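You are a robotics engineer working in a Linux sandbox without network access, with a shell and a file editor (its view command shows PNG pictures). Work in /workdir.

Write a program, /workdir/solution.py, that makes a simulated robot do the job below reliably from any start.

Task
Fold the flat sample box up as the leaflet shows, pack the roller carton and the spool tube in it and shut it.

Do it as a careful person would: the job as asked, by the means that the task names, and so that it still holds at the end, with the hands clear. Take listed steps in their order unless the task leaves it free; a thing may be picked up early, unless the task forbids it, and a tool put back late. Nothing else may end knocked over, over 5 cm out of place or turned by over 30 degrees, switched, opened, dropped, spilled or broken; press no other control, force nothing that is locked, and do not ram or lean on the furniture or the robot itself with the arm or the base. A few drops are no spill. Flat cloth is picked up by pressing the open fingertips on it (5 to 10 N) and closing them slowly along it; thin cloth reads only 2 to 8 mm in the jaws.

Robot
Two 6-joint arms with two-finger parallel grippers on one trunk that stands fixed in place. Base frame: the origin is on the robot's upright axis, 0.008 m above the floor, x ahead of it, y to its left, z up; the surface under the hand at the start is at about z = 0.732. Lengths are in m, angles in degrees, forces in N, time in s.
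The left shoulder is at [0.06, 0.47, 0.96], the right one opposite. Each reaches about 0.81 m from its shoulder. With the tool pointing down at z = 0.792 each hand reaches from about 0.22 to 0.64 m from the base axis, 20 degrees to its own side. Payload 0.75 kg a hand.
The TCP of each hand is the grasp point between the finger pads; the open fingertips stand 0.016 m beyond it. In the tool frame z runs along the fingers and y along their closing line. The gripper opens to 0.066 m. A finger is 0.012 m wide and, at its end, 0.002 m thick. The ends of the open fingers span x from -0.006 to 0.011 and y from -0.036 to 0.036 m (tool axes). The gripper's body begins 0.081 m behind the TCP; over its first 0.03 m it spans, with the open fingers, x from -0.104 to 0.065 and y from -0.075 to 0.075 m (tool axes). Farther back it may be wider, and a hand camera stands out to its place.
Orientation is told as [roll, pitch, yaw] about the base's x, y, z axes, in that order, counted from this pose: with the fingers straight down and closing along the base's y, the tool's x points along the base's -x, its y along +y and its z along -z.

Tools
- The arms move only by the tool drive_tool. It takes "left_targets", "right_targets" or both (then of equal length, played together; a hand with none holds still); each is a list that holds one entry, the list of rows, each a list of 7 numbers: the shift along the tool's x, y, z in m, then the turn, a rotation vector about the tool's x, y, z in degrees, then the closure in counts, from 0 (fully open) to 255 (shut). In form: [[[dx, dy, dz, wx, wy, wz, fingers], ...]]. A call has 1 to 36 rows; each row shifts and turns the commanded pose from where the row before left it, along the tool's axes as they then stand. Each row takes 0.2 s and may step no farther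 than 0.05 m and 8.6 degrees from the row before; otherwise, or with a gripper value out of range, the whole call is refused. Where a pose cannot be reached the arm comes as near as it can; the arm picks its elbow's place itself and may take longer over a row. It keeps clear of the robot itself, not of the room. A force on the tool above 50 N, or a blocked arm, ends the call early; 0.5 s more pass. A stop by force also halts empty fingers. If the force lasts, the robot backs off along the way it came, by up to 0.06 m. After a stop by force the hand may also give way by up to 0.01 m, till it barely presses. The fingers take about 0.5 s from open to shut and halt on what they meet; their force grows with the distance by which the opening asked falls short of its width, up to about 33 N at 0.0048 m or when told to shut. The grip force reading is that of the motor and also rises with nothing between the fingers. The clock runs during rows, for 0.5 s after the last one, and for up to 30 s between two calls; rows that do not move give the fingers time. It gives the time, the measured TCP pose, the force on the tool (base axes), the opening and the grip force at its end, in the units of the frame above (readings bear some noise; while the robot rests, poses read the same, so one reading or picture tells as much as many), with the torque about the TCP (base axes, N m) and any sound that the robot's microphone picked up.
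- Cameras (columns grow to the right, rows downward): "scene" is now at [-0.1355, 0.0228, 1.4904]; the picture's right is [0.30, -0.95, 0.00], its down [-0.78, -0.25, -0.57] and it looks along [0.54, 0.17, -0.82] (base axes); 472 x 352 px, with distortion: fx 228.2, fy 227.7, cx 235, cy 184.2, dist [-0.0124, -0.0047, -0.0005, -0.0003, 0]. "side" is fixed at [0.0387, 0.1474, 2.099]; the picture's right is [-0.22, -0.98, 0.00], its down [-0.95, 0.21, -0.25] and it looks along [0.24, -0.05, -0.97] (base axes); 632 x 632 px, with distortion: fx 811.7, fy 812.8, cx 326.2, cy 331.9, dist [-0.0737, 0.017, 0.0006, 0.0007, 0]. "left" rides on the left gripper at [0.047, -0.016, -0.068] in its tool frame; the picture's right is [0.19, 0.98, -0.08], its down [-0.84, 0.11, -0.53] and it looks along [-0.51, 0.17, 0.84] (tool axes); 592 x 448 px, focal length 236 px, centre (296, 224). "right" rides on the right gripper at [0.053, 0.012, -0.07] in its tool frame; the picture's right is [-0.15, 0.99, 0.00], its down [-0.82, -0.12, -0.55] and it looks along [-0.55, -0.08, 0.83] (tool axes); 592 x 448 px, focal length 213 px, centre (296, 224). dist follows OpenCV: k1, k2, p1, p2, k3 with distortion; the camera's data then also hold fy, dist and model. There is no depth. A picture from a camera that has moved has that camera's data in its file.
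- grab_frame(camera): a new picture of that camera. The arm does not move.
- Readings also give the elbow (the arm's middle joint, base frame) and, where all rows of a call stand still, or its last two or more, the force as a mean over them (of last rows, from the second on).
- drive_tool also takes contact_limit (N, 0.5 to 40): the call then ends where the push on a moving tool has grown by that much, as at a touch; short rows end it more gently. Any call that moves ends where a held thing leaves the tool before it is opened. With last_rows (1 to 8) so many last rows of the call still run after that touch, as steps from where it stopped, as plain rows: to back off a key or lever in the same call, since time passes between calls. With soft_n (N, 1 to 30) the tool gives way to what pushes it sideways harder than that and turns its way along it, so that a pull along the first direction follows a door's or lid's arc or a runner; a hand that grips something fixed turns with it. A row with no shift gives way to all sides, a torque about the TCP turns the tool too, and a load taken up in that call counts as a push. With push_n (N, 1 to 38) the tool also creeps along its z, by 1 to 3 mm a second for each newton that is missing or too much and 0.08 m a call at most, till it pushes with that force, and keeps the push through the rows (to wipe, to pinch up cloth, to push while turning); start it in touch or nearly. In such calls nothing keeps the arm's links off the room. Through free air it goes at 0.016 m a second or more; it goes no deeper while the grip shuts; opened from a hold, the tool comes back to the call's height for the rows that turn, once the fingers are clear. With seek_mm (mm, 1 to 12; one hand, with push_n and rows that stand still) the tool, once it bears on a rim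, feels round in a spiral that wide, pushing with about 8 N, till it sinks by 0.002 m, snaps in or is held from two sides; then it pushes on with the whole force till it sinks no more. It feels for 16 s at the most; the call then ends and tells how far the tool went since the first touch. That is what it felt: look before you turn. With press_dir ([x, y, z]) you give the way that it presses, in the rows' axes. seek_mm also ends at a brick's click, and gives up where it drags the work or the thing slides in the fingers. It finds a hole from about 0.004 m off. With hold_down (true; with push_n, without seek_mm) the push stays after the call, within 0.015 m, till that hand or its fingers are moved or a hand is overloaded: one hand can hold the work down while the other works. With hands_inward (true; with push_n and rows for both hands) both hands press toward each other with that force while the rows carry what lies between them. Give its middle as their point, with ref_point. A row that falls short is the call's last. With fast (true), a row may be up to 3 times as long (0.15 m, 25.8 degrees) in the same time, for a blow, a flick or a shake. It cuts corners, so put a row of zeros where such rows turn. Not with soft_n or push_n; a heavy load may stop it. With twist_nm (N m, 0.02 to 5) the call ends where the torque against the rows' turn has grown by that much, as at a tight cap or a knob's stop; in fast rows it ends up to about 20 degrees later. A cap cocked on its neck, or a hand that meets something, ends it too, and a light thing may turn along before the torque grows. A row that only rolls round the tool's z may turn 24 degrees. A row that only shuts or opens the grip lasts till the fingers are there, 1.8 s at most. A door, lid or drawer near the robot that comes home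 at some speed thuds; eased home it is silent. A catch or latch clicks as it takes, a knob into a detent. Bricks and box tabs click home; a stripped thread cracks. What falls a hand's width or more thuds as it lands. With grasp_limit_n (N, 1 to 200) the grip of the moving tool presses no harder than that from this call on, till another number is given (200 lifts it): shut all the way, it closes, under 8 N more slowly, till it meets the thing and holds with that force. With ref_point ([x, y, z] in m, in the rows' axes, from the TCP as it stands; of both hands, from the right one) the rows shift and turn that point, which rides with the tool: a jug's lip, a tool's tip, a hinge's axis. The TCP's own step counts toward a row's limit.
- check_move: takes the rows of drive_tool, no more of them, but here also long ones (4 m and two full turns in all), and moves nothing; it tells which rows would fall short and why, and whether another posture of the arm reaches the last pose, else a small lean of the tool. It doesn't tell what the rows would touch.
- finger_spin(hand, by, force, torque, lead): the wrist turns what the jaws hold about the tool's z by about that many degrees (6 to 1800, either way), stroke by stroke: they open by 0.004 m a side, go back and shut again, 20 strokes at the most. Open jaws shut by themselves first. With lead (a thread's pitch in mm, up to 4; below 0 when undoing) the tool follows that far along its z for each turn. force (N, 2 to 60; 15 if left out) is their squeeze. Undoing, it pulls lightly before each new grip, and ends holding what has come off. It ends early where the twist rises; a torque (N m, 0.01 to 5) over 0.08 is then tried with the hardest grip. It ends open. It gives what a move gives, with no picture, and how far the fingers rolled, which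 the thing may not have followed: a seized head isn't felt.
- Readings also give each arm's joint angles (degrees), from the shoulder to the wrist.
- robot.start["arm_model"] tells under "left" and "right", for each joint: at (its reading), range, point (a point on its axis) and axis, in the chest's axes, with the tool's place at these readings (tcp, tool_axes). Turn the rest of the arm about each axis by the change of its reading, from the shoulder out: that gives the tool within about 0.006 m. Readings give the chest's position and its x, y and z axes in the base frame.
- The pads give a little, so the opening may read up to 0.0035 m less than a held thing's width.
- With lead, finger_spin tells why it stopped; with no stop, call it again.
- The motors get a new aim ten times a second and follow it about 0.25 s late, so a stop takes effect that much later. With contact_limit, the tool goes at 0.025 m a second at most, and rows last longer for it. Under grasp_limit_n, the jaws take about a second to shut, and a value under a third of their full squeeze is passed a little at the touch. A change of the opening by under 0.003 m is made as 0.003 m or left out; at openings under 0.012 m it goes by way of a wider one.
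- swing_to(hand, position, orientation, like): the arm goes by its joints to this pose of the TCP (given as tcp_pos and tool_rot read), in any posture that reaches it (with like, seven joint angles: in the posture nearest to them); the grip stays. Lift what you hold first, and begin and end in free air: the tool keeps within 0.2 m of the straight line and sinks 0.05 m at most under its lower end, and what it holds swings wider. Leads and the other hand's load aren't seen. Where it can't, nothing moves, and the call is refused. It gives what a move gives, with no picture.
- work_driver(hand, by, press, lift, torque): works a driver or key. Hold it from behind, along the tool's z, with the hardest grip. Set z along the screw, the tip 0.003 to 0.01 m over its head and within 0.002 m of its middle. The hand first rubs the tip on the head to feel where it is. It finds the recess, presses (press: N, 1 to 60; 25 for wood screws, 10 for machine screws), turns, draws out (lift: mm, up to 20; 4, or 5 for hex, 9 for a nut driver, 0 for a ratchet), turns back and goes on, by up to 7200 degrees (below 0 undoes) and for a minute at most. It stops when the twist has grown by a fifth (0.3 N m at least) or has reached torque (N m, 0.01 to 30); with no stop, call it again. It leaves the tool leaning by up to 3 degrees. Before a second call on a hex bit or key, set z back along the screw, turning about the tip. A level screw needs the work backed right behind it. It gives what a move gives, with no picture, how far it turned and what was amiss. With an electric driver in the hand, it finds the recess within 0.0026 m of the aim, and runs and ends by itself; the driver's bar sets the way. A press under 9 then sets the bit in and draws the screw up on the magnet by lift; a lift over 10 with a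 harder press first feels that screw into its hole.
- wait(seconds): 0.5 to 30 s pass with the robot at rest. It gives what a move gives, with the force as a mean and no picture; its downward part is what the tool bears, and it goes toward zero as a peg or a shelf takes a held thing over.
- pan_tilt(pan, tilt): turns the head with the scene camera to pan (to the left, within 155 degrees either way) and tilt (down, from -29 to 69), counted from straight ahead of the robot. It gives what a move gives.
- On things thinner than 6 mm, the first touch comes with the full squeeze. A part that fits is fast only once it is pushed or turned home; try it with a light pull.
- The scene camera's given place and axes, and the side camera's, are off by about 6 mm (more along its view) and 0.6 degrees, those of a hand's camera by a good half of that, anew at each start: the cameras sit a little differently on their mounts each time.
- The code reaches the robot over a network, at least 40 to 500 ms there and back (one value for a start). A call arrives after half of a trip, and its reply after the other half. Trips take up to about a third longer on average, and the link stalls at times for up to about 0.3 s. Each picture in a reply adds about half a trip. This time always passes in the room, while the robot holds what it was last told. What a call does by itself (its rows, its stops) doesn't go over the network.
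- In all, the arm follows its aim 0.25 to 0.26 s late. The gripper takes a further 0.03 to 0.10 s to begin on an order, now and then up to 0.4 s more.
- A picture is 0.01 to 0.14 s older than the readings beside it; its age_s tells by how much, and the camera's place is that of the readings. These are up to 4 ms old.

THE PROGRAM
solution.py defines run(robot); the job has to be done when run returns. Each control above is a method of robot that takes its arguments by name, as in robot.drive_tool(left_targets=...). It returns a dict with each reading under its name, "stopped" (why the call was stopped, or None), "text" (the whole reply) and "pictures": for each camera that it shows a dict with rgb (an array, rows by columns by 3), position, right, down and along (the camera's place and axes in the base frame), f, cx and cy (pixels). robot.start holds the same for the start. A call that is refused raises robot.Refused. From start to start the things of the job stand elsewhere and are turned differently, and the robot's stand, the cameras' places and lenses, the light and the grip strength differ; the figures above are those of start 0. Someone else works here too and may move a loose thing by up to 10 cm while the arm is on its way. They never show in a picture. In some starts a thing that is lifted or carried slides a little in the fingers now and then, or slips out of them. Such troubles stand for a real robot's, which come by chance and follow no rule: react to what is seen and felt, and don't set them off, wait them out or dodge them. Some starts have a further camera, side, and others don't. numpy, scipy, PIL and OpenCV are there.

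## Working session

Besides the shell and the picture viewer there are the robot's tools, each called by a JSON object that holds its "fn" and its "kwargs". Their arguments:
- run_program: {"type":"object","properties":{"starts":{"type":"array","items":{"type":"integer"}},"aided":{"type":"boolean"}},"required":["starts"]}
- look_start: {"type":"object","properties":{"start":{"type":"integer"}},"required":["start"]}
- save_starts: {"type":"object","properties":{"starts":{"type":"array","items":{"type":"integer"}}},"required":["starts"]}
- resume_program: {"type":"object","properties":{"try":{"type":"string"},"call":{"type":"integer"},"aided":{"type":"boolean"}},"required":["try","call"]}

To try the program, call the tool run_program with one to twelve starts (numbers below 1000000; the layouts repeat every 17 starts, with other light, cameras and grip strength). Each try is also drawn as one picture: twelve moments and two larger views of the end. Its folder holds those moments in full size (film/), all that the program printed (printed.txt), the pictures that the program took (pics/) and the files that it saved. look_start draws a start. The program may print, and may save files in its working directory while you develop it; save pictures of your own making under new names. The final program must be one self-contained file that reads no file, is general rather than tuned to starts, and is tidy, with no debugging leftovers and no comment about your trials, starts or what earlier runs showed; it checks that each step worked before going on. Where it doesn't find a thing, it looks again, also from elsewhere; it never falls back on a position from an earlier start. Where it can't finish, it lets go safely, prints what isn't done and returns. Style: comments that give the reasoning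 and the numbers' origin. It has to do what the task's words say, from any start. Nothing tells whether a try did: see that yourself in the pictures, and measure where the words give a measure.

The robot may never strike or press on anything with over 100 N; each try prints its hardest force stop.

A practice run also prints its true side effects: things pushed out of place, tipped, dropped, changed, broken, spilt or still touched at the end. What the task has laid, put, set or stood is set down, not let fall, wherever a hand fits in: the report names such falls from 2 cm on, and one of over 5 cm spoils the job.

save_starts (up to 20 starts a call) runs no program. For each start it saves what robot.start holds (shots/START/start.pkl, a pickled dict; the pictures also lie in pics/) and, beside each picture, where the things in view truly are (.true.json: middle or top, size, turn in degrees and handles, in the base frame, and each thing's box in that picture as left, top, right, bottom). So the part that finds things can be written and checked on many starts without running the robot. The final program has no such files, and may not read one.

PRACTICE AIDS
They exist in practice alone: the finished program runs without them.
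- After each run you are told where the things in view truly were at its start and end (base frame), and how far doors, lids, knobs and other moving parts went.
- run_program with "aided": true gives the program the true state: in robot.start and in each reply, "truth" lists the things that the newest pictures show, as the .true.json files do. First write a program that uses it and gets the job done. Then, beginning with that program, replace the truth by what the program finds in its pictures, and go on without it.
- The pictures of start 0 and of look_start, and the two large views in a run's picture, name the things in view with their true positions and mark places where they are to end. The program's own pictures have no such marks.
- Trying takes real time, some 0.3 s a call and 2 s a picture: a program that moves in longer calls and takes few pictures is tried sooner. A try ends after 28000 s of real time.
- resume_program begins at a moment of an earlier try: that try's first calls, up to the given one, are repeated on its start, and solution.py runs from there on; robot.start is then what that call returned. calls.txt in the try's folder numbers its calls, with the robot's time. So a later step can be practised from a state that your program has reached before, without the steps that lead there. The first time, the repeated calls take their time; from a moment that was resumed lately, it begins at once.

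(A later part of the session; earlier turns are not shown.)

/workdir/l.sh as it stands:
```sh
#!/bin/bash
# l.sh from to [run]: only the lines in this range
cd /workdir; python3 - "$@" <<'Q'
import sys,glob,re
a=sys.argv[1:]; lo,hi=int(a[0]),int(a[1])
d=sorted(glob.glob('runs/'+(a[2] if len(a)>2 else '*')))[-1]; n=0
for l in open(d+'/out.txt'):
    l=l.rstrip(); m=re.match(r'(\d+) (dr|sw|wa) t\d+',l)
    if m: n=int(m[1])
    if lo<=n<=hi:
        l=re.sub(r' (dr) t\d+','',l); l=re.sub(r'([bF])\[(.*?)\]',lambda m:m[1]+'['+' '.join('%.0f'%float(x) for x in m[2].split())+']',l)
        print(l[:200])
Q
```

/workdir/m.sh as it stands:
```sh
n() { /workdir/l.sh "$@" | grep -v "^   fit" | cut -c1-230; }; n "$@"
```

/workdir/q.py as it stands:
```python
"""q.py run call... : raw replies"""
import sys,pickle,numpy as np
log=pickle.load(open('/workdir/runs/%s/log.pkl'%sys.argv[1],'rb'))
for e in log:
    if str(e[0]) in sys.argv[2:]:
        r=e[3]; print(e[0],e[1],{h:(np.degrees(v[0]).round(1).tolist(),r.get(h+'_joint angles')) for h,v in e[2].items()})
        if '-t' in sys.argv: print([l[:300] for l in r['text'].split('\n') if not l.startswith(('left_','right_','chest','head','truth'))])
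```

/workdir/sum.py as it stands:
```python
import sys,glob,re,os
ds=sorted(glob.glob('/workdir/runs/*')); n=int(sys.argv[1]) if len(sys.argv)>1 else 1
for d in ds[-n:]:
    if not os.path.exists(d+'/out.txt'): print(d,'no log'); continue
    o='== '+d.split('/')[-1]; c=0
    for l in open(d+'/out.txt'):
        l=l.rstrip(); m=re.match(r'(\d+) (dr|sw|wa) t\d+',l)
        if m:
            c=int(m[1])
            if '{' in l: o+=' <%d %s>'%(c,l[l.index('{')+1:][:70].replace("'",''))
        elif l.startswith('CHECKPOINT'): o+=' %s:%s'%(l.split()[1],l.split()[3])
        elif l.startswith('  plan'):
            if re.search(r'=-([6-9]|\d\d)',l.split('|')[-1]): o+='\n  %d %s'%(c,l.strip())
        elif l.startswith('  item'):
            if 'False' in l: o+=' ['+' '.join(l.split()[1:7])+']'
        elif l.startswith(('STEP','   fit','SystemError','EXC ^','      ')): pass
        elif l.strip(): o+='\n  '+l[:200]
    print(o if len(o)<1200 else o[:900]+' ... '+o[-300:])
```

{"fn": "run_program", "kwargs": {"starts": [10,35,37,42,51,52,53,56], "aided": true}}

```text
start 10: the program ran to its end; ended at 1361 s after 476 calls; force stops 0; side effects: none; picture: runs/060_start10/film.png
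truly, at the start (base frame, m): flat sample box middle [0.424, -0.06, 0.74], turned 171.0 degrees; roller carton middle [0.443, 0.253, 0.748], turned 38.0 degrees; flat sample box inside top [0.424, -0.062, 0.741], turned 171.0 degrees; spool tube middle [0.319, 0.177, 0.749], turned 81.0 degrees; flat sample box right side middle [0.314, -0.043, 0.74], turned to 0.0 degrees (shut 90.0, open 0.0); flat sample box right back ear middle [0.3, -0.14, 0.74], turned to 0.0 degrees (shut 90.0, open 0.0); flat sample box right front ear middle [0.33, 0.056, 0.74], turned to -0.0 degrees (shut 90.0, open 0.0); flat sample box back wall middle [0.409, -0.157, 0.74], turned to -0.0 degrees (shut 90.0, open 0.0); flat sample box right lid wing middle [0.295, -0.237, 0.74], turned to 0.0 degrees (shut 90.0, open 0.0); flat sample box front wall middle [0.439, 0.037, 0.74], turned to -0.0 degrees (shut 90.0, open 0.0); flat sample box wall top middle [0.443, 0.064, 0.74], turned to -0.0 degrees (shut 90.0, open 0.0); flat sample box lid middle [0.395, -0.249, 0.74], turned to 0.0 degrees (shut 90.0, open 0.0); flat sample box inner wall middle [0.447, 0.091, 0.74], turned to 0.0 degrees (shut 90.0, open 0.0); flat sample box left side middle [0.533, -0.077, 0.74], turned to 0.0 degrees (shut 90.0, open 0.0); flat sample box left back ear middle [0.518, -0.173, 0.74], turned to 0.0 degrees (shut 90.0, open 0.0); flat sample box left front ear middle [0.548, 0.022, 0.74], turned to -0.0 degrees (shut 90.0, open 0.0)
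truly, at the end (base frame, m): flat sample box middle [0.368, 0.028, 0.74], turned 161.0 degrees; roller carton middle [0.37, 0.041, 0.751], turned -19.0 degrees; flat sample box inside top [0.367, 0.026, 0.741], turned 161.0 degrees; spool tube middle [0.355, -0.008, 0.752], turned -19.0 degrees; flat sample box back wall middle [0.343, -0.043, 0.764], turned to 87.9 degrees (shut 90.0, open 0.0); flat sample box left back ear middle [0.401, -0.059, 0.764], turned to 89.6 degrees (shut 90.0, open 0.0); flat sample box right front ear middle [0.337, 0.113, 0.764], turned to 89.6 degrees (shut 90.0, open 0.0); flat sample box lid middle [0.366, 0.021, 0.785], turned to 94.7 degrees (shut 90.0, open 0.0); flat sample box wall top middle [0.391, 0.095, 0.788], turned to 90.8 degrees (shut 90.0, open 0.0); flat sample box right lid wing middle [0.288, 0.05, 0.766], turned to 87.8 degrees (shut 90.0, open 0.0); flat sample box front wall middle [0.392, 0.098, 0.764], turned to 89.4 degrees (shut 90.0, open 0.0); flat sample box right side middle [0.286, 0.056, 0.764], turned to 89.7 degrees (shut 90.0, open 0.0); flat sample box inner wall middle [0.39, 0.091, 0.764], turned to 88.4 degrees (shut 90.0, open 0.0); flat sample box lid flap middle [0.388, 0.087, 0.762], turned to 85.0 degrees (shut 90.0, open 0.0); flat sample box left lid wing middle [0.444, -0.004, 0.766], turned to 87.8 degrees (shut 90.0, open 0.0)
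truly, parts that move: flat sample box right side turns from 90 (shut) to 0 (open) degrees: 0 at the start, 0 to 129 on the way, 89.7 at the end; flat sample box right back ear turns from 90 (shut) to 0 (open) degrees: 0 at the start, 0 to 144.2 on the way, 90 at the end; flat sample box right front ear turns from 90 (shut) to 0 (open) degrees: -0 at the start, -0 to 129.7 on the way, 89.6 at the end; flat sample box back wall turns from 90 (shut) to 0 (open) degrees: -0 at the start, -1.3 to 90.6 on the way, 87.9 at the end; flat sample box right lid wing turns from 90 (shut) to 0 (open) degrees: 0 at the start, 0 to 124.2 on the way, 87.8 at the end; flat sample box front wall turns from 90 (shut) to 0 (open) degrees: -0 at the start, -2 to 90.7 on the way, 89.4 at the end; flat sample box wall top turns from 90 (shut) to 0 (open) degrees: -0 at the start, -0.1 to 97.2 on the way, 90.8 at the end; flat sample box lid turns from 90 (shut) to 0 (open) degrees: 0 at the start, -0.4 to 94.7 on the way, 94.7 at the end
DONE

start 35: the program ran to its end; ended at 1371 s after 468 calls; force stops 0; side effects: none; picture: runs/060_start35/film.png
truly, at the start (base frame, m): flat sample box middle [0.312, -0.116, 0.746], turned 158.0 degrees; roller carton middle [0.377, 0.145, 0.754], turned 40.0 degrees; flat sample box inside top [0.311, -0.117, 0.747], turned 158.0 degrees; spool tube middle [0.547, 0.207, 0.755], turned 34.0 degrees; flat sample box inner wall middle [0.368, 0.026, 0.746], turned to 0.0 degrees (shut 90.0, open 0.0); flat sample box right side middle [0.209, -0.075, 0.746], turned to 0.0 degrees (shut 90.0, open 0.0); flat sample box front wall middle [0.348, -0.024, 0.746], turned to -0.0 degrees (shut 90.0, open 0.0); flat sample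 box wall top middle [0.358, 0.001, 0.746], turned to -0.0 degrees (shut 90.0, open 0.0); flat sample box right front ear middle [0.246, 0.018, 0.746], turned to -0.0 degrees (shut 90.0, open 0.0); flat sample box back wall middle [0.276, -0.207, 0.746], turned to -0.0 degrees (shut 90.0, open 0.0); flat sample box right back ear middle [0.173, -0.166, 0.746], turned to 0.0 degrees (shut 90.0, open 0.0); flat sample box left side middle [0.415, -0.156, 0.746], turned to 0.0 degrees (shut 90.0, open 0.0); flat sample box left front ear middle [0.452, -0.063, 0.746], turned to -0.0 degrees (shut 90.0, open 0.0); flat sample box left back ear middle [0.379, -0.247, 0.746], turned to 0.0 degrees (shut 90.0, open 0.0); flat sample box lid middle [0.242, -0.293, 0.746], turned to 0.0 degrees (shut 90.0, open 0.0); flat sample box right lid wing middle [0.147, -0.259, 0.746], turned to 0.0 degrees (shut 90.0, open 0.0)
truly, at the end (base frame, m): flat sample box middle [0.362, 0.04, 0.746], turned 160.0 degrees; roller carton middle [0.368, 0.05, 0.757], turned -21.0 degrees; flat sample box inside top [0.362, 0.038, 0.747], turned 160.0 degrees; spool tube middle [0.349, 0.002, 0.758], turned 160.0 degrees; flat sample box back wall middle [0.337, -0.031, 0.77], turned to 87.5 degrees (shut 90.0, open 0.0); flat sample box left back ear middle [0.394, -0.047, 0.77], turned to 89.4 degrees (shut 90.0, open 0.0); flat sample box right front ear middle [0.332, 0.126, 0.77], turned to 89.6 degrees (shut 90.0, open 0.0); flat sample box wall top middle [0.386, 0.107, 0.794], turned to 90.9 degrees (shut 90.0, open 0.0); flat sample box front wall middle [0.387, 0.11, 0.77], turned to 89.4 degrees (shut 90.0, open 0.0); flat sample box lid middle [0.36, 0.033, 0.791], turned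 to 95.2 degrees (shut 90.0, open 0.0); flat sample box inner wall middle [0.385, 0.103, 0.77], turned to 88.2 degrees (shut 90.0, open 0.0); flat sample box lid flap middle [0.383, 0.099, 0.768], turned to 84.5 degrees (shut 90.0, open 0.0); flat sample box right side middle [0.281, 0.069, 0.77], turned to 89.7 degrees (shut 90.0, open 0.0)
truly, parts that move: flat sample box inner wall turns from 90 (shut) to 0 (open) degrees: 0 at the start, 0 to 110.9 on the way, 88.2 at the end; flat sample box right side turns from 90 (shut) to 0 (open) degrees: 0 at the start, 0 to 123.1 on the way, 89.7 at the end; flat sample box front wall turns from 90 (shut) to 0 (open) degrees: -0 at the start, -1.7 to 90.6 on the way, 89.4 at the end; flat sample box wall top turns from 90 (shut) to 0 (open) degrees: -0 at the start, -0.1 to 97.2 on the way, 90.9 at the end; flat sample box right front ear turns from 90 (shut) to 0 (open) degrees: -0 at the start, -0 to 129.4 on the way, 89.6 at the end; flat sample box back wall turns from 90 (shut) to 0 (open) degrees: -0 at the start, -1.6 to 90.5 on the way, 87.5 at the end; flat sample box right back ear turns from 90 (shut) to 0 (open) degrees: 0 at the start, 0 to 144.6 on the way, 90 at the end; flat sample box left side turns from 90 (shut) to 0 (open) degrees: 0 at the start, 0 to 129.9 on the way, 89.9 at the end
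DONE

start 37: the program ran to its end; ended at 1457 s after 553 calls; force stops 0; side effects: none; picture: runs/060_start37/film.png
truly, at the start (base frame, m): flat sample box middle [0.3, -0.12, 0.751], turned -163.0 degrees; roller carton middle [0.47, 0.259, 0.76], turned -135.0 degrees; flat sample box inside top [0.301, -0.121, 0.753], turned -163.0 degrees; spool tube middle [0.257, 0.238, 0.761], turned 149.0 degrees; flat sample box left side middle [0.406, -0.088, 0.751], turned to 0.0 degrees (shut 90.0, open 0.0); flat sample box front wall middle [0.272, -0.025, 0.751], turned to -0.0 degrees (shut 90.0, open 0.0); flat sample box left front ear middle [0.378, 0.008, 0.751], turned to -0.0 degrees (shut 90.0, open 0.0); flat sample box back wall middle [0.328, -0.214, 0.751], turned to -0.0 degrees (shut 90.0, open 0.0); flat sample box wall top middle [0.264, 0.001, 0.751], turned to -0.0 degrees (shut 90.0, open 0.0); flat sample box left back ear middle [0.434, -0.182, 0.751], turned to 0.0 degrees (shut 90.0, open 0.0); flat sample box inner wall middle [0.257, 0.027, 0.751], turned to 0.0 degrees (shut 90.0, open 0.0); flat sample box right side middle [0.194, -0.151, 0.751], turned to 0.0 degrees (shut 90.0, open 0.0); flat sample box right front ear middle [0.166, -0.055, 0.751], turned to -0.0 degrees (shut 90.0, open 0.0); flat sample box right back ear middle [0.222, -0.245, 0.751], turned to 0.0 degrees (shut 90.0, open 0.0); flat sample box lid middle [0.354, -0.303, 0.751], turned to 0.0 degrees (shut 90.0, open 0.0); flat sample box left lid wing middle [0.451, -0.277, 0.751], turned to 0.0 degrees (shut 90.0, open 0.0)
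truly, at the end (base frame, m): flat sample box middle [0.369, 0.004, 0.751], turned 165.0 degrees; roller carton middle [0.373, 0.019, 0.763], turned -16.0 degrees; flat sample box inside top [0.369, 0.002, 0.753], turned 165.0 degrees; spool tube middle [0.361, -0.031, 0.764], turned -14.0 degrees; flat sample box right back ear middle [0.293, -0.049, 0.775], turned to 90.0 degrees (shut 90.0, open 0.0); flat sample box back wall middle [0.35, -0.067, 0.775], turned to 90.5 degrees (shut 90.0, open 0.0); flat sample box left back ear middle [0.409, -0.08, 0.775], turned to 90.0 degrees (shut 90.0, open 0.0); flat sample box lid middle [0.368, 0.0, 0.798], turned to 90.2 degrees (shut 90.0, open 0.0); flat sample box right lid wing middle [0.289, 0.024, 0.78], turned to 87.7 degrees (shut 90.0, open 0.0); flat sample box right side middle [0.286, 0.026, 0.775], turned to 89.2 degrees (shut 90.0, open 0.0); flat sample box right front ear middle [0.332, 0.087, 0.776], turned to 89.6 degrees (shut 90.0, open 0.0); flat sample box left lid wing middle [0.449, -0.019, 0.78], turned to 87.7 degrees (shut 90.0, open 0.0); flat sample box left side middle [0.453, -0.019, 0.775], turned to 89.2 degrees (shut 90.0, open 0.0); flat sample box wall top middle [0.388, 0.073, 0.799], turned to 89.7 degrees (shut 90.0, open 0.0)
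truly, parts that move: flat sample box left side turns from 90 (shut) to 0 (open) degrees: 0 at the start, 0 to 124.7 on the way, 89.2 at the end; flat sample box front wall turns from 90 (shut) to 0 (open) degrees: -0 at the start, -1.5 to 91 on the way, 89.4 at the end; flat sample box left front ear turns from 90 (shut) to 0 (open) degrees: -0 at the start, -0.2 to 130.5 on the way, 89.6 at the end; flat sample box back wall turns from 90 (shut) to 0 (open) degrees: -0 at the start, -1.5 to 90.5 on the way, 90.5 at the end; flat sample box wall top turns from 90 (shut) to 0 (open) degrees: -0 at the start, -0.1 to 97.3 on the way, 89.7 at the end; flat sample box left back ear turns from 90 (shut) to 0 (open) degrees: 0 at the start, -1.7 to 144.5 on the way, 90 at the end; flat sample box inner wall turns from 90 (shut) to 0 (open) degrees: 0 at the start, 0 to 113.6 on the way, 89.5 at the end; flat sample box right side turns from 90 (shut) to 0 (open) degrees: 0 at the start, 0 to 121.4 on the way, 89.2 at the end
DONE

start 42: the program ran to its end; ended at 1250 s after 502 calls; force stops 0; side effects: none; picture: runs/060_start42/film.png
truly, at the start (base frame, m): flat sample box middle [0.4, -0.109, 0.75], turned -169.0 degrees; roller carton middle [0.566, 0.138, 0.759], turned 32.0 degrees; flat sample box inside top [0.401, -0.111, 0.752], turned -169.0 degrees; spool tube middle [0.325, 0.177, 0.76], turned 152.0 degrees; flat sample box right side middle [0.292, -0.131, 0.75], turned to 0.0 degrees (shut 90.0, open 0.0); flat sample box right front ear middle [0.272, -0.033, 0.75], turned to -0.0 degrees (shut 90.0, open 0.0); flat sample box front wall middle [0.381, -0.013, 0.75], turned to -0.0 degrees (shut 90.0, open 0.0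); flat sample box right back ear middle [0.311, -0.226, 0.75], turned to 0.0 degrees (shut 90.0, open 0.0); flat sample box wall top middle [0.376, 0.014, 0.75], turned to -0.0 degrees (shut 90.0, open 0.0); flat sample box back wall middle [0.419, -0.206, 0.75], turned to -0.0 degrees (shut 90.0, open 0.0); flat sample box inner wall middle [0.371, 0.041, 0.75], turned to 0.0 degrees (shut 90.0, open 0.0); flat sample box left side middle [0.509, -0.088, 0.75], turned to 0.0 degrees (shut 90.0, open 0.0); flat sample box left front ear middle [0.489, 0.01, 0.75], turned to -0.0 degrees (shut 90.0, open 0.0); flat sample box left back ear middle [0.527, -0.184, 0.75], turned to 0.0 degrees (shut 90.0, open 0.0); flat sample box right lid wing middle [0.34, -0.319, 0.75], turned to 0.0 degrees (shut 90.0, open 0.0); flat sample box lid middle [0.437, -0.297, 0.75], turned to 0.0 degrees (shut 90.0, open 0.0)
truly, at the end (base frame, m): flat sample box middle [0.359, 0.02, 0.75], turned 162.0 degrees; roller carton middle [0.359, 0.034, 0.762], turned -17.0 degrees; flat sample box inside top [0.358, 0.018, 0.752], turned 162.0 degrees; spool tube middle [0.343, -0.015, 0.763], turned -18.0 degrees; flat sample box right back ear middle [0.28, -0.03, 0.775], turned to 89.4 degrees (shut 90.0, open 0.0); flat sample box back wall middle [0.336, -0.052, 0.775], turned to 87.4 degrees (shut 90.0, open 0.0); flat sample box left back ear middle [0.394, -0.066, 0.774], turned to 89.4 degrees (shut 90.0, open 0.0); flat sample box lid middle [0.357, 0.013, 0.797], turned to 93.8 degrees (shut 90.0, open 0.0); flat sample box right lid wing middle [0.279, 0.041, 0.779], turned to 87.7 degrees (shut 90.0, open 0.0); flat sample box right front ear middle [0.326, 0.105, 0.775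], turned to 89.6 degrees (shut 90.0, open 0.0); flat sample box right side middle [0.276, 0.046, 0.775], turned to 89.4 degrees (shut 90.0, open 0.0); flat sample box wall top middle [0.38, 0.088, 0.799], turned to 90.1 degrees (shut 90.0, open 0.0); flat sample box left lid wing middle [0.436, -0.01, 0.779], turned to 87.9 degrees (shut 90.0, open 0.0); flat sample box front wall middle [0.381, 0.091, 0.775], turned to 89.4 degrees (shut 90.0, open 0.0); flat sample box left side middle [0.441, -0.006, 0.775], turned to 90.2 degrees (shut 90.0, open 0.0); flat sample box inner wall middle [0.379, 0.084, 0.775], turned to 89.1 degrees (shut 90.0, open 0.0)
truly, parts that move: flat sample box right side turns from 90 (shut) to 0 (open) degrees: 0 at the start, 0 to 117.5 on the way, 89.4 at the end; flat sample box right front ear turns from 90 (shut) to 0 (open) degrees: -0 at the start, -0 to 129.1 on the way, 89.6 at the end; flat sample box front wall turns from 90 (shut) to 0 (open) degrees: -0 at the start, -1.3 to 90.7 on the way, 89.4 at the end; flat sample box right back ear turns from 90 (shut) to 0 (open) degrees: 0 at the start, 0 to 144.4 on the way, 89.4 at the end; flat sample box wall top turns from 90 (shut) to 0 (open) degrees: -0 at the start, -0.1 to 97.4 on the way, 90.1 at the end; flat sample box back wall turns from 90 (shut) to 0 (open) degrees: -0 at the start, -1.4 to 90.5 on the way, 87.4 at the end; flat sample box inner wall turns from 90 (shut) to 0 (open) degrees: 0 at the start, 0 to 108.5 on the way, 89.1 at the end; flat sample box left side turns from 90 (shut) to 0 (open) degrees: 0 at the start, 0 to 123.8 on the way, 90.2 at the end
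DONE

start 51: the program ran to its end; ended at 1372 s after 484 calls; force stops 0; side effects: none; picture: runs/060_start51/film.png
truly, at the start (base frame, m): flat sample box middle [0.333, 0.059, 0.734], turned 159.0 degrees; roller carton middle [0.438, 0.299, 0.742], turned -99.0 degrees; flat sample box inside top [0.332, 0.057, 0.735], turned 159.0 degrees; spool tube middle [0.359, 0.321, 0.743], turned -82.0 degrees; flat sample box back wall middle [0.298, -0.033, 0.734], turned to -0.0 degrees (shut 90.0, open 0.0); flat sample box right side middle [0.229, 0.098, 0.734], turned to 0.0 degrees (shut 90.0, open 0.0); flat sample box right back ear middle [0.195, 0.006, 0.734], turned to 0.0 degrees (shut 90.0, open 0.0); flat sample box front wall middle [0.367, 0.151, 0.734], turned to -0.0 degrees (shut 90.0, open 0.0); flat sample box left side middle [0.436, 0.02, 0.734], turned to 0.0 degrees (shut 90.0, open 0.0); flat sample box lid middle [0.265, -0.12, 0.734], turned to 0.0 degrees (shut 90.0, open 0.0); flat sample box left back ear middle [0.402, -0.072, 0.734], turned to 0.0 degrees (shut 90.0, open 0.0); flat sample box right front ear middle [0.265, 0.191, 0.734], turned to -0.0 degrees (shut 90.0, open 0.0); flat sample box right lid wing middle [0.17, -0.088, 0.734], turned to 0.0 degrees (shut 90.0, open 0.0); flat sample box wall top middle [0.377, 0.176, 0.734], turned to -0.0 degrees (shut 90.0, open 0.0); flat sample box inner wall middle [0.387, 0.201, 0.734], turned to 0.0 degrees (shut 90.0, open 0.0); flat sample box left lid wing middle [0.358, -0.159, 0.734], turned to 0.0 degrees (shut 90.0, open 0.0)
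truly, at the end (base frame, m): flat sample box middle [0.363, 0.009, 0.734], turned 166.0 degrees; roller carton middle [0.363, 0.019, 0.745], turned -14.0 degrees; flat sample box inside top [0.363, 0.007, 0.735], turned 166.0 degrees; spool tube middle [0.354, -0.03, 0.746], turned 166.0 degrees; flat sample box right back ear middle [0.288, -0.045, 0.758], turned to 89.8 degrees (shut 90.0, open 0.0); flat sample box back wall middle [0.345, -0.063, 0.758], turned to 90.3 degrees (shut 90.0, open 0.0); flat sample box left back ear middle [0.404, -0.075, 0.758], turned to 89.8 degrees (shut 90.0, open 0.0); flat sample box lid middle [0.362, 0.004, 0.78], turned to 90.7 degrees (shut 90.0, open 0.0); flat sample box right lid wing middle [0.282, 0.027, 0.762], turned to 87.8 degrees (shut 90.0, open 0.0); flat sample box right side middle [0.279, 0.03, 0.758], turned to 89.7 degrees (shut 90.0, open 0.0); flat sample box right front ear middle [0.325, 0.091, 0.758], turned to 89.6 degrees (shut 90.0, open 0.0); flat sample box left lid wing middle [0.443, -0.014, 0.762], turned to 87.8 degrees (shut 90.0, open 0.0); flat sample box left side middle [0.447, -0.013, 0.758], turned to 89.9 degrees (shut 90.0, open 0.0); flat sample box wall top middle [0.38, 0.077, 0.782], turned to 90.1 degrees (shut 90.0, open 0.0)
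truly, parts that move: flat sample box back wall turns from 90 (shut) to 0 (open) degrees: -0 at the start, -2 to 90.5 on the way, 90.3 at the end; flat sample box right side turns from 90 (shut) to 0 (open) degrees: 0 at the start, 0 to 128.9 on the way, 89.7 at the end; flat sample box right back ear turns from 90 (shut) to 0 (open) degrees: 0 at the start, -0.2 to 144.2 on the way, 89.8 at the end; flat sample box front wall turns from 90 (shut) to 0 (open) degrees: -0 at the start, -0.5 to 91.4 on the way, 89.4 at the end; flat sample box left side turns from 90 (shut) to 0 (open) degrees: 0 at the start, 0 to 130.1 on the way, 89.9 at the end; flat sample box lid turns from 90 (shut) to 0 (open) degrees: 0 at the start, -0.2 to 90.7 on the way, 90.7 at the end; flat sample box left back ear turns from 90 (shut) to 0 (open) degrees: 0 at the start, -0.3 to 145.2 on the way, 89.8 at the end; flat sample box right front ear turns from 90 (shut) to 0 (open) degrees: -0 at the start, -0 to 128.7 on the way, 89.6 at the end
DONE

start 52: the program ran to its end; ended at 1231 s after 477 calls; force stops 0; side effects: none; picture: runs/060_start52/film.png
truly, at the start (base frame, m): flat sample box middle [0.312, -0.115, 0.746], turned 158.0 degrees; roller carton middle [0.377, 0.145, 0.754], turned 40.0 degrees; flat sample box inside top [0.312, -0.117, 0.747], turned 158.0 degrees; spool tube middle [0.547, 0.207, 0.755], turned 34.0 degrees; flat sample box inner wall middle [0.368, 0.026, 0.746], turned to 0.0 degrees (shut 90.0, open 0.0); flat sample box wall top middle [0.358, 0.001, 0.746], turned to -0.0 degrees (shut 90.0, open 0.0); flat sample box front wall middle [0.348, -0.024, 0.746], turned to -0.0 degrees (shut 90.0, open 0.0); flat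 sample box right front ear middle [0.246, 0.018, 0.746], turned to -0.0 degrees (shut 90.0, open 0.0); flat sample box right side middle [0.209, -0.075, 0.746], turned to 0.0 degrees (shut 90.0, open 0.0); flat sample box back wall middle [0.276, -0.207, 0.746], turned to -0.0 degrees (shut 90.0, open 0.0); flat sample box right back ear middle [0.173, -0.166, 0.746], turned to 0.0 degrees (shut 90.0, open 0.0); flat sample box left front ear middle [0.452, -0.063, 0.746], turned to -0.0 degrees (shut 90.0, open 0.0); flat sample box left side middle [0.415, -0.156, 0.746], turned to 0.0 degrees (shut 90.0, open 0.0); flat sample box left back ear middle [0.379, -0.247, 0.746], turned to 0.0 degrees (shut 90.0, open 0.0); flat sample box lid middle [0.242, -0.293, 0.746], turned to 0.0 degrees (shut 90.0, open 0.0); flat sample box right lid wing middle [0.147, -0.259, 0.746], turned to 0.0 degrees (shut 90.0, open 0.0)
truly, at the end (base frame, m): flat sample box middle [0.356, 0.005, 0.746], turned 163.0 degrees; roller carton middle [0.359, 0.019, 0.757], turned -17.0 degrees; flat sample box inside top [0.356, 0.004, 0.747], turned 163.0 degrees; spool tube middle [0.341, -0.03, 0.758], turned -17.0 degrees; flat sample box right back ear middle [0.278, -0.045, 0.77], turned to 89.5 degrees (shut 90.0, open 0.0); flat sample box back wall middle [0.334, -0.066, 0.77], turned to 88.5 degrees (shut 90.0, open 0.0); flat sample box left back ear middle [0.393, -0.08, 0.77], turned to 89.5 degrees (shut 90.0, open 0.0); flat sample box lid middle [0.354, -0.001, 0.793], turned to 92.6 degrees (shut 90.0, open 0.0); flat sample box right lid wing middle [0.276, 0.026, 0.774], turned to 87.7 degrees (shut 90.0, open 0.0); flat sample box right side middle [0.273, 0.031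, 0.77], turned to 89.3 degrees (shut 90.0, open 0.0); flat sample box left lid wing middle [0.434, -0.022, 0.774], turned to 87.7 degrees (shut 90.0, open 0.0); flat sample box right front ear middle [0.322, 0.09, 0.77], turned to 89.6 degrees (shut 90.0, open 0.0); flat sample box left side middle [0.439, -0.02, 0.77], turned to 89.3 degrees (shut 90.0, open 0.0); flat sample box wall top middle [0.377, 0.073, 0.794], turned to 90.6 degrees (shut 90.0, open 0.0)
truly, parts that move: flat sample box inner wall turns from 90 (shut) to 0 (open) degrees: 0 at the start, 0 to 110.3 on the way, 88.6 at the end; flat sample box wall top turns from 90 (shut) to 0 (open) degrees: -0 at the start, -0.1 to 97.4 on the way, 90.6 at the end; flat sample box front wall turns from 90 (shut) to 0 (open) degrees: -0 at the start, -1.3 to 90.7 on the way, 89.4 at the end; flat sample box right front ear turns from 90 (shut) to 0 (open) degrees: -0 at the start, -0 to 129.7 on the way, 89.6 at the end; flat sample box right side turns from 90 (shut) to 0 (open) degrees: 0 at the start, 0 to 126.2 on the way, 89.3 at the end; flat sample box back wall turns from 90 (shut) to 0 (open) degrees: -0 at the start, -1.3 to 90.5 on the way, 88.5 at the end; flat sample box right back ear turns from 90 (shut) to 0 (open) degrees: 0 at the start, 0 to 144.8 on the way, 89.5 at the end; flat sample box left front ear turns from 90 (shut) to 0 (open) degrees: -0 at the start, -0.7 to 129.4 on the way, 89.6 at the end
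DONE

start 53: the program ran to its end; ended at 1504 s after 511 calls; force stops 0; side effects: none; picture: runs/060_start53/film.png
truly, at the start (base frame, m): flat sample box middle [0.258, -0.182, 0.736], turned 142.0 degrees; roller carton middle [0.405, 0.094, 0.744], turned -62.0 degrees; flat sample box inside top [0.257, -0.184, 0.737], turned 142.0 degrees; spool tube middle [0.468, -0.046, 0.745], turned -165.0 degrees; leaflet middle [0.506, -0.477, 0.867], turned -134.0 degrees; flat sample box inner wall middle [0.352, -0.062, 0.736], turned to 0.0 degrees (shut 90.0, open 0.0); flat sample box wall top middle [0.336, -0.084, 0.736], turned to -0.0 degrees (shut 90.0, open 0.0); flat sample box right front ear middle [0.233, -0.035, 0.736], turned to -0.0 degrees (shut 90.0, open 0.0); flat sample box left side middle [0.345, -0.251, 0.736], turned to 0.0 degrees (shut 90.0, open 0.0); flat sample box front wall middle [0.319, -0.105, 0.736], turned to -0.0 degrees (shut 90.0, open 0.0); flat sample box left back ear middle [0.284, -0.327, 0.736], turned to 0.0 degrees (shut 90.0, open 0.0); flat sample box left front ear middle [0.407, -0.172, 0.736], turned to -0.0 degrees (shut 90.0, open 0.0); flat sample box left lid wing middle [0.217, -0.397, 0.736], turned to 0.0 degrees (shut 90.0, open 0.0); flat sample box right side middle [0.171, -0.114, 0.736], turned to 0.0 degrees (shut 90.0, open 0.0); flat sample box back wall middle [0.197, -0.26, 0.736], turned to -0.0 degrees (shut 90.0, open 0.0); flat sample box lid middle [0.14, -0.333, 0.736], turned to 0.0 degrees (shut 90.0, open 0.0)
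truly, at the end (base frame, m): flat sample box middle [0.356, 0.005, 0.736], turned 162.0 degrees; roller carton middle [0.361, 0.018, 0.747], turned -18.0 degrees; flat sample box inside top [0.356, 0.003, 0.737], turned 162.0 degrees; spool tube middle [0.346, -0.033, 0.748], turned 162.0 degrees; flat sample box back wall middle [0.334, -0.066, 0.76], turned to 90.3 degrees (shut 90.0, open 0.0); flat sample box left back ear middle [0.392, -0.081, 0.76], turned to 89.8 degrees (shut 90.0, open 0.0); leaflet middle [0.506, -0.477, 0.867], turned -134.0 degrees; flat sample box lid middle [0.355, 0.0, 0.783], turned to 89.9 degrees (shut 90.0, open 0.0); flat sample box right lid wing middle [0.277, 0.028, 0.765], turned to 87.7 degrees (shut 90.0, open 0.0); flat sample box right side middle [0.273, 0.031, 0.76], turned to 89.2 degrees (shut 90.0, open 0.0); flat sample box left lid wing middle [0.434, -0.022, 0.765], turned to 87.7 degrees (shut 90.0, open 0.0); flat sample box left side middle [0.439, -0.022, 0.76], turned to 89.2 degrees (shut 90.0, open 0.0); flat sample box right front ear middle [0.323, 0.09, 0.76], turned to 89.6 degrees (shut 90.0, open 0.0); flat sample box wall top middle [0.378, 0.072, 0.784], turned to 89.3 degrees (shut 90.0, open 0.0)
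truly, parts that move: flat sample box inner wall turns from 90 (shut) to 0 (open) degrees: 0 at the start, 0 to 110.6 on the way, 89.9 at the end; flat sample box wall top turns from 90 (shut) to 0 (open) degrees: -0 at the start, -0.1 to 97.3 on the way, 89.3 at the end; flat sample box right front ear turns from 90 (shut) to 0 (open) degrees: -0 at the start, -8.6 to 129.9 on the way, 89.6 at the end; flat sample box left side turns from 90 (shut) to 0 (open) degrees: 0 at the start, 0 to 128.3 on the way, 89.2 at the end; flat sample box front wall turns from 90 (shut) to 0 (open) degrees: -0 at the start, -0.7 to 90.7 on the way, 89.4 at the end; flat sample box left back ear turns from 90 (shut) to 0 (open) degrees: 0 at the start, -0.3 to 144.8 on the way, 89.8 at the end; flat sample box left front ear turns from 90 (shut) to 0 (open) degrees: -0 at the start, -0 to 129 on the way, 89.6 at the end; flat sample box left lid wing turns from 90 (shut) to 0 (open) degrees: 0 at the start, -0.4 to 124.7 on the way, 87.7 at the end
DONE

start 56: the program ran to its end; ended at 1597 s after 518 calls; force stops 0; side effects: none; picture: runs/060_start56/film.png
truly, at the start (base frame, m): flat sample box middle [0.332, -0.153, 0.734], turned 119.0 degrees; roller carton middle [0.582, 0.022, 0.743], turned 58.0 degrees; flat sample box inside top [0.331, -0.154, 0.736], turned 119.0 degrees; spool tube middle [0.365, 0.123, 0.744], turned -128.0 degrees; leaflet middle [0.507, -0.358, 0.866], turned -133.0 degrees; flat sample box left side middle [0.385, -0.25, 0.734], turned to 0.0 degrees (shut 90.0, open 0.0); flat sample box left back ear middle [0.3, -0.297, 0.734], turned to 0.0 degrees (shut 90.0, open 0.0); flat sample box right front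 ear middle [0.366, -0.008, 0.734], turned to -0.0 degrees (shut 90.0, open 0.0); flat sample box back wall middle [0.246, -0.2, 0.734], turned to -0.0 degrees (shut 90.0, open 0.0); flat sample box left front ear middle [0.473, -0.202, 0.734], turned to -0.0 degrees (shut 90.0, open 0.0); flat sample box right side middle [0.279, -0.056, 0.734], turned to 0.0 degrees (shut 90.0, open 0.0); flat sample box left lid wing middle [0.21, -0.334, 0.734], turned to 0.0 degrees (shut 90.0, open 0.0); flat sample box front wall middle [0.418, -0.105, 0.734], turned to -0.0 degrees (shut 90.0, open 0.0); flat sample box lid middle [0.164, -0.245, 0.734], turned to 0.0 degrees (shut 90.0, open 0.0); flat sample box wall top middle [0.442, -0.092, 0.734], turned to -0.0 degrees (shut 90.0, open 0.0); flat sample box inner wall middle [0.466, -0.079, 0.734], turned to 0.0 degrees (shut 90.0, open 0.0)
truly, at the end (base frame, m): flat sample box middle [0.363, 0.013, 0.734], turned 166.0 degrees; roller carton middle [0.366, 0.027, 0.746], turned -12.0 degrees; flat sample box inside top [0.363, 0.011, 0.736], turned 166.0 degrees; spool tube middle [0.351, -0.023, 0.747], turned 166.0 degrees; flat sample box right back ear middle [0.288, -0.042, 0.759], turned to 89.5 degrees (shut 90.0, open 0.0); leaflet middle [0.512, -0.36, 0.866], turned -133.0 degrees; flat sample box back wall middle [0.345, -0.06, 0.759], turned to 89.2 degrees (shut 90.0, open 0.0); flat sample box left back ear middle [0.404, -0.071, 0.759], turned to 89.5 degrees (shut 90.0, open 0.0); flat sample box lid middle [0.362, 0.007, 0.781], turned to 91.7 degrees (shut 90.0, open 0.0); flat sample box right lid wing middle [0.282, 0.03, 0.763], turned to 87.7 degrees (shut 90.0, open 0.0); flat sample box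 right side middle [0.279, 0.033, 0.759], turned to 89.3 degrees (shut 90.0, open 0.0); flat sample box right front ear middle [0.325, 0.095, 0.759], turned to 89.6 degrees (shut 90.0, open 0.0); flat sample box left lid wing middle [0.443, -0.01, 0.763], turned to 87.7 degrees (shut 90.0, open 0.0); flat sample box wall top middle [0.381, 0.081, 0.782], turned to 90.7 degrees (shut 90.0, open 0.0); flat sample box left side middle [0.448, -0.008, 0.759], turned to 89.2 degrees (shut 90.0, open 0.0)
truly, parts that move: flat sample box left side turns from 90 (shut) to 0 (open) degrees: 0 at the start, 0 to 129.9 on the way, 89.2 at the end; flat sample box left back ear turns from 90 (shut) to 0 (open) degrees: 0 at the start, -1.4 to 143.5 on the way, 89.5 at the end; flat sample box right front ear turns from 90 (shut) to 0 (open) degrees: -0 at the start, -0 to 129.4 on the way, 89.6 at the end; flat sample box back wall turns from 90 (shut) to 0 (open) degrees: -0 at the start, -1.7 to 90.6 on the way, 89.2 at the end; flat sample box left front ear turns from 90 (shut) to 0 (open) degrees: -0 at the start, -0.6 to 128.5 on the way, 89.6 at the end; flat sample box right side turns from 90 (shut) to 0 (open) degrees: 0 at the start, 0 to 125.2 on the way, 89.3 at the end; flat sample box left lid wing turns from 90 (shut) to 0 (open) degrees: 0 at the start, -0.1 to 123.9 on the way, 87.7 at the end; flat sample box front wall turns from 90 (shut) to 0 (open) degrees: -0 at the start, -2.2 to 91.3 on the way, 89.4 at the end
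DONE
```

```bash
cd /workdir && python3 sum.py 8
```

```text
== 060_start10 1:19 2:44 3:134 4:194 5:227 6:255 7:275 <292 heard: click, click}> 8:303 9:329 10:401 11:416 12:431 13:470
  DONE 0 back=88 lid=95 flap=85 wing+=88 wing-=88 top=91 inner=88
== 060_start35 1:18 2:43 3:116 4:176 5:209 6:237 7:257 <274 heard: click, click}> 8:285 9:311 10:393 11:408 12:423 13:462
  DONE 0 back=88 lid=95 flap=84 wing+=88 wing-=88 top=91 inner=88
== 060_start37 1:18 2:43 3:115 4:173 5:206 6:234 7:254
  MISHAP 307 the front stays at 20 degrees @ lock_front>roll_front>require <378 heard: click, click}> 8:389 9:415 10:470 11:485 12:500 13:547
  DONE 1 back=90 lid=90 flap=90 wing+=88 wing-=88 top=90 inner=90
== 060_start42 1:18 2:43 3:132 4:232 5:265 6:293 7:313 <330 heard: click, click}> 8:341 9:367 <383 right hand out of reach, approached as far as the arm can: "row 35 (>
  MISHAP 383 row 35 (row 35: the arm would meet the robot's body; short by 0.004 m and 4.0 degrees) @ fold_wings>bend_wing>bend>travel>drive 10:425 11:440 12:456 13:496
  DONE 1 back=87 lid=94 flap=86 wing+=88 wing-=88 top=90 inner=89
== 060_start51 1:18 2:43 3:115 4:186 5:219 6:247 7:267 <295 heard: click, click}> 8:306 9:332 10:408 11:423 12:438 13:478
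  DONE 0 back=90 lid=91 flap=90 wing+=88 wing-=88 top=90 inner=89
== 060_start52 1:18 2:47 3:138 4:198 5:230 6:258 7:278 <295 heard: click, click}> 8:306 9:332 10:394 11:409 12:424 13:471
  DONE 0 back=88 lid=93 flap=87 wing+=88 wing-=88 top=91 inner=89
== 060_start53 1:18 [22 spool right False [1.0 18.8]] 2:61 3:137 4:212 5:266 6:295 7:315 <332 heard: click, click}> 8:344 9:370 10:437 11:452 12:467 13:505
  DONE 0 back=90 lid=90 flap=90 wing+=88 wing-=88 top=89 inner=90
== 060_start56 1:18 2:31 3:106 4:166 5:218 6:246 7:266 <284 heard: click, click}> 8:295 9:321 10:412 <421 stopped: stopped in row 3 (right hand): the arm was blocked; the co>
  MISHAP 421 stopped in row 3 (right hand): the arm was blocked; the commanded pose is now the measured one @ pack>carry>move>drive 11:448 12:464
  471 plan move the right hand right 0.09 0.08 | leaflet=-11 0s 13:512
  DONE 1 back=89 lid=92 flap=88 wing+=88 wing-=88 top=91 inner=88
```

```bash
cd /workdir; ./m.sh 255 310 060_start37 | cut -c1-190
```

```text
255 L b[-92 464 226] e[-1.5 -1.2 -1.8] F[2 -0 1] w65.5
256 R b[93 -26 67] e[0.0 -2.8 -0.4] F[-4 -4 -0] w36.9
258 R b[94 -26 13] e[1.2 -2.3 1.2] F[-0 0 1] w36.9
259 R b[90 -27 16] e[3.6 -3.7 0.9] F[7 6 -1] w2.5 box [372 -10 753] -1 t1 front=29 side+=85
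260 R b[133 -57 16] e[-5.0 2.6 0.2] F[-6 -5 3] w2.3 box [417 -34 752] -5 t1 front=26
261 R b[85 -25 13] e[-1.4 -1.3 -2.6] F[-1 0 5] w2.3
  plan roll the front wall left -1 | other hand=3 0s
262 L b[-88 159 67] e[0.7 0.4 -2.0] F[-2 2 1] w65.5
266 L b[-83 30 34] e[-2.1 3.0 -7.2] F[0 -0 1] w65.5  front=17 side+=88
267 L b[-76 30 42] e[-6.5 2.4 -11.4] F[-1 -1 -3] w39.3  side-=81
268 L b[-55 69 16] e[1.7 4.3 -3.0] F[1 -0 1] w38.8  front=20 side-=71
269 L b[-55 70 16] e[1.6 4.6 -3.5] F[0 -2 1] w38.8
270 L b[-58 69 19] e[-2.0 -5.0 -2.0] F[5 -7 -3] w4.6 box [416 -35 755] -5 t2 front=15 fe-=94 side-=68
271 R b[87 -26 15] e[0.8 -3.0 -0.1] F[6 5 6] w2.3  back=3
272 L b[-57 71 10] e[-0.6 -3.5 -3.7] F[2 -3 10] w5.5 box [416 -36 752] -6 t0 back=0
273 L b[-57 71 10] e[-0.5 -3.3 -4.1] F[-0 1 20] w5.5  side-=71
274 L b[-54 76 2] e[2.4 1.2 -12.2] F[8 -7 20] w6.3  fe-=85 side-=80
275 L b[-54 76 2] e[2.1 1.5 -12.5] F[6 -5 16] w6.5
276 L b[-55 76 2] e[1.7 2.1 -12.2] F[4 -4 7] w6.8
277 L b[-57 73 8] e[-0.2 6.3 -7.2] F[-3 5 1] w33.1  fe-=77 side-=71
278 L b[-57 70 19] e[-0.9 -4.1 -2.1] F[5 -8 -4] w3.6 box [415 -36 757] -6 t3 fe-=92 side-=68
279 R b[86 -28 14] e[-0.5 -4.2 -1.1] F[1 1 6] w2.3
280 L b[-58 72 8] e[-1.6 -2.2 -5.7] F[1 -1 8] w5.3 box [414 -35 752] -6 t1 fe+=79 side-=71
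281 L b[-58 72 7] e[-1.7 -2.2 -7.1] F[1 -0 17] w5.5
282 L b[-56 74 2] e[0.3 -0.4 -12.2] F[4 -4 21] w5.5  fe-=89 side-=77
283 L b[-56 74 2] e[0.1 -0.1 -12.1] F[3 -3 17] w5.7
284 L b[-56 74 2] e[-0.0 0.2 -12.1] F[2 -2 9] w5.9
285 L b[-56 73 10] e[0.8 5.8 -5.6] F[-3 4 1] w31.9  fe-=78 side-=70
286 L b[-57 69 19] e[-1.0 -4.9 -2.0] F[6 -8 -4] w4.0 box [412 -36 756] -6 t3 fe-=92 side-=67
287 R b[84 -28 14] e[-2.5 -4.5 -1.4] F[-3 -3 6] w2.3
288 L b[-58 72 10] e[-1.9 -2.5 -4.3] F[4 -4 7] w5.1 box [412 -35 752] -6 t0 front=19 side-=70
289 L b[-58 72 8] e[-2.0 -1.8 -5.8] F[1 -0 18] w5.3
290 L b[-56 76 2] e[-0.0 1.6 -11.8] F[6 -5 19] w6.1  fe-=86 side-=76
291 L b[-56 76 2] e[-0.1 2.1 -12.0] F[4 -3 17] w6.3  front=13
292 L b[-57 77 2] e[-0.2 2.5 -11.8] F[1 -1 10] w6.7
293 L b[-56 73 9] e[0.8 5.9 -6.3] F[-3 5 1] w31.9  fe-=78 side-=71
294 L b[-57 70 19] e[-0.7 -3.9 -2.2] F[6 -8 -3] w4.0 box [410 -35 756] -5 t2 fe-=92 side-=68
295 R b[82 -26 14] e[-4.5 -3.2 -1.5] F[-4 -4 7] w2.3
296 L b[-57 73 9] e[-0.4 -1.4 -4.9] F[1 -1 8] w5.3 box [411 -34 752] -6 t0 front=19
297 L b[-57 74 8] e[-0.3 -0.4 -5.5] F[2 -1 17] w5.5  fe-=89 side-=71
298 L b[-55 77 2] e[1.8 2.3 -11.6] F[6 -4 19] w5.9  fe-=86 side-=77
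299 L b[-55 77 2] e[1.6 2.7 -12.4] F[5 -5 17] w6.1  front=13
300 L b[-55 77 2] e[1.2 3.1 -12.3] F[2 -1 8] w6.3
301 L b[-55 73 8] e[1.0 6.0 -7.8] F[-4 5 1] w32.9  fe-=79 side-=71
302 L b[-55 53 81] e[1.1 0.6 -3.3] F[1 -1 -1] w29.8  fe-=75 side-=67
303 R b[84 -36 72] e[-1.1 -2.1 -2.5] F[4 6 -1] w30.0  front=21 fe+=76 side+=74
304 R b[-192 -288 230] e[-2.7 -1.4 1.2] F[-1 -2 -1] w65.9
305 L b[-68 51 201] e[-1.0 0.6 -4.7] F[3 -4 0] w65.9
MISHAP 307 the front stays at 20 degrees @ lock_front>roll_front>require
308 L b[-85 61 268] e[2.1 -0.6 -1.8] F[0 -1 -1] w65.9
309 sw t727 L b[-87 64 276] e[0.1 2.1 6.4] F[-1 1 -2] w65.9
310 sw t730 L b[-174 476 226] e[-86.7 414.0 -64.3] F[3 -0 0] w65.9
```

```bash
cd /workdir && ./m.sh 378 386 060_start42 | cut -c1-200; echo; ./m.sh 413 424 060_start56 | cut -c1-200; echo; ./m.sh 465 476 060_start56 | cut -c1-200
```

```text
378 R b[92 -161 131] e[3.9 -3.2 1.5] F[-4 -2 -0] w2.0  wing+=76
379 R b[93 -171 176] e[-0.1 1.3 -1.7] F[0 0 -2] w24.0  wing+=72
380 R b[2 -170 246] e[1.3 -0.8 0.3] F[4 3 0] w66.0
  plan bend the wing- right -1 (-106, -228, 55) {} | wrist=8 deck=14 0s
  plan bend the wing- right -1 (-106, -228, 55) {} | wrist=8 deck=14 0s
383 R b[-163 -356 237] e[1.9 1.2 8.3] F[1 -2 4] w32.0   {'right hand out of reach, approached as far as the arm can': "row 35 (row 35: the arm would meet the robot's body; short by 0.004 m and 4.0 deg
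MISHAP 383 row 35 (row 35: the arm would meet the robot's body; short by 0.004 m and 4.0 degrees) @ fold_wings>bend_wing>bend>travel>drive
384 L b[-8 37 42] e[-8.4 5.8 -27.2] F[4 -5 -3] w65.1 box [393 -14 750] -2 t0
385 sw t881 L b[-4 34 132] e[-5.3 2.8 62.0] F[-0 1 -2] w65.1
386 sw t884 L b[-161 474 228] e[-161.5 443.0 69.0] F[3 -0 0] w65.1

413 L b[-141 448 242] e[-0.1 -1.0 -3.4] F[3 0 1] w65.0
414 R b[165 -23 76] e[-2.9 -3.6 0.8] F[-3 -2 1] w66.0
  item 415 rolle right 1.00 [1.1 -3.6] -0
416 R b[195 32 38] e[0.2 -0.9 -0.6] F[-5 -4 2] w66.0
  item 417 rolle right 1.00 [1.5 -2.9] -0
418 R b[195 32 12] e[-0.0 -1.5 1.1] F[-5 -4 2] w66.0
419 R b[195 34 12] e[0.3 0.1 1.9] F[-3 -2 1] w45.7
420 R b[183 22 12] e[-12.4 -12.1 -62.9] F[16 15 -10] w45.8
421 R b[171 20 12] e[168.5 5.7 -62.4] F[-5 -4 -2] w45.8 box [379 10 734] -6 t0  {'stopped': 'stopped in row 3 (right hand): the arm was blocked; the commanded pose is now the measured one'}
MISHAP 421 stopped in row 3 (right hand): the arm was blocked; the commanded pose is now the measured one @ pack>carry>move>drive
422 R b[180 18 14] e[9.6 -1.2 6.6] F[-4 -4 -0] w45.8
423 R b[154 -16 70] e[7.3 2.1 8.7] F[4 3 -2] w65.8
424 sw t1233 R b[143 -24 128] e[-3.9 -5.9 66.3] F[0 0 -3] w65.8

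465 L b[-111 4 98] e[-1.1 0.2 2.1] F[0 -1 2] w32.2
466 L b[-87 23 72] e[0.1 0.5 0.3] F[1 -1 1] w26.2
468 L b[-86 23 35] e[1.0 0.9 -0.7] F[-1 1 1] w26.2
469 L b[-85 23 35] e[1.3 0.2 -0.7] F[-2 1 1] w2.0
470 L b[-97 28 35] e[3.5 4.6 -0.5] F[-2 4 2] w2.3 box [363 10 734] -14 t0
471 L b[-86 23 35] e[0.1 0.3 -0.5] F[-1 -2 9] w2.6
  plan raise the lid right 1 55 | leaflet=-2 card=12 0s
  plan move the right hand right 0.09 0.08 | leaflet=-11 0s
472 R b[74 -203 109] e[-3.6 -1.3 -1.8] F[-3 -1 4] w65.8
476 R b[74 -14 121] e[3.7 -3.1 0.1] F[-2 -5 1] w62.8  be+=90 be-=90 lid=33
```

```bash
cd /workdir; for c in 419 420 421; do python3 q.py 060_start56 $c | cut -c1-700; done; grep -n "plan carry" runs/060_start56/out.txt runs/050_start5/out.txt | cut -c1-200; ls runs/060_start56/film | head -20
```

```text
419 drive_tool {'left': ([-1.6, -14.3, 115.6, -0.8, 78.7, -2.0], [1.9, -24.9, 0.0, 127.3, 0.7, 78.1, 1.9]), 'right': ([38.9, 77.9, 34.9, 32.5, 25.2, -41.1], [39.0, 66.8, 0.0, 47.7, 32.2, 25.0, -40.8])}
420 drive_tool {'left': ([-1.6, -14.3, 115.6, -0.8, 78.7, -2.0], [1.9, -24.9, 0.0, 127.3, 0.7, 78.1, 1.9]), 'right': ([39.0, 68.6, 37.9, 27.4, 30.3, -35.4], [39.0, 64.5, 0.0, 49.7, 26.7, 29.9, -35.8])}
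421 drive_tool {'left': ([-1.6, -14.3, 115.6, -0.8, 78.7, -2.0], [1.9, -24.9, 0.0, 127.3, 0.7, 78.1, 2.0]), 'right': ([69.8, 60.5, 57.6, -51.0, 59.4, 103.0], [41.1, 61.2, 0.0, 56.5, 19.5, 24.1, -25.0])}
runs/060_start56/out.txt:21:  plan carry the spool tube left (-1, 0, 0, 0) 1 0 |  0s
runs/060_start56/out.txt:765:  plan carry the roller carton right (1, -45, 0, 0) 0 0 | reach=4 wrist=8 card=1 0s
runs/060_start56/out.txt:807:  plan carry the roller carton left (-1, -37, 0, 0) 0 0 | reach=4 card=1 0s
runs/060_start56/out.txt:812:  plan carry the roller carton right (1, -37, 0, 0) 0 0 | reach=11 card=1 0s
runs/060_start56/out.txt:853:  plan carry the spool tube left (-1, 0, 0, 0) 0 0 | reach=13 roller carton=9 0s
runs/050_start5/out.txt:21:  plan carry the spool tube left (-1, 0, 0, 0) 0 0 |  0s
runs/050_start5/out.txt:502:  plan carry the roller carton right (1, -37, 0, -22) 0 0 | reach=11 card=1 0s
runs/050_start5/out.txt:588:  plan carry the roller carton right (1, -30, 10, 0) 0 0 |  0s
runs/050_start5/out.txt:591:  plan carry the roller carton right (1, -30, 0, 0) 0 0 | card=1 0s
runs/050_start5/out.txt:630:  plan carry the roller carton left (1, -37, 0, 0) 0 0 | reach=14 card=1 0s
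runs/050_start5/out.txt:635:  plan carry the roller carton right (1, -15, 0, -22) 0 0 | reach=8 card=9 0s
runs/050_start5/out.txt:678:  plan carry the spool tube left (-1, 0, 0, 0) 0 0 | roller carton=5 0s
00_0s.png
01_72s.png
02_150s.png
03_309s.png
04_451s.png
05_614s.png
06_798s.png
07_941s.png
08_1098s.png
09_1303s.png
10_1441s.png
11_1597s.png
```

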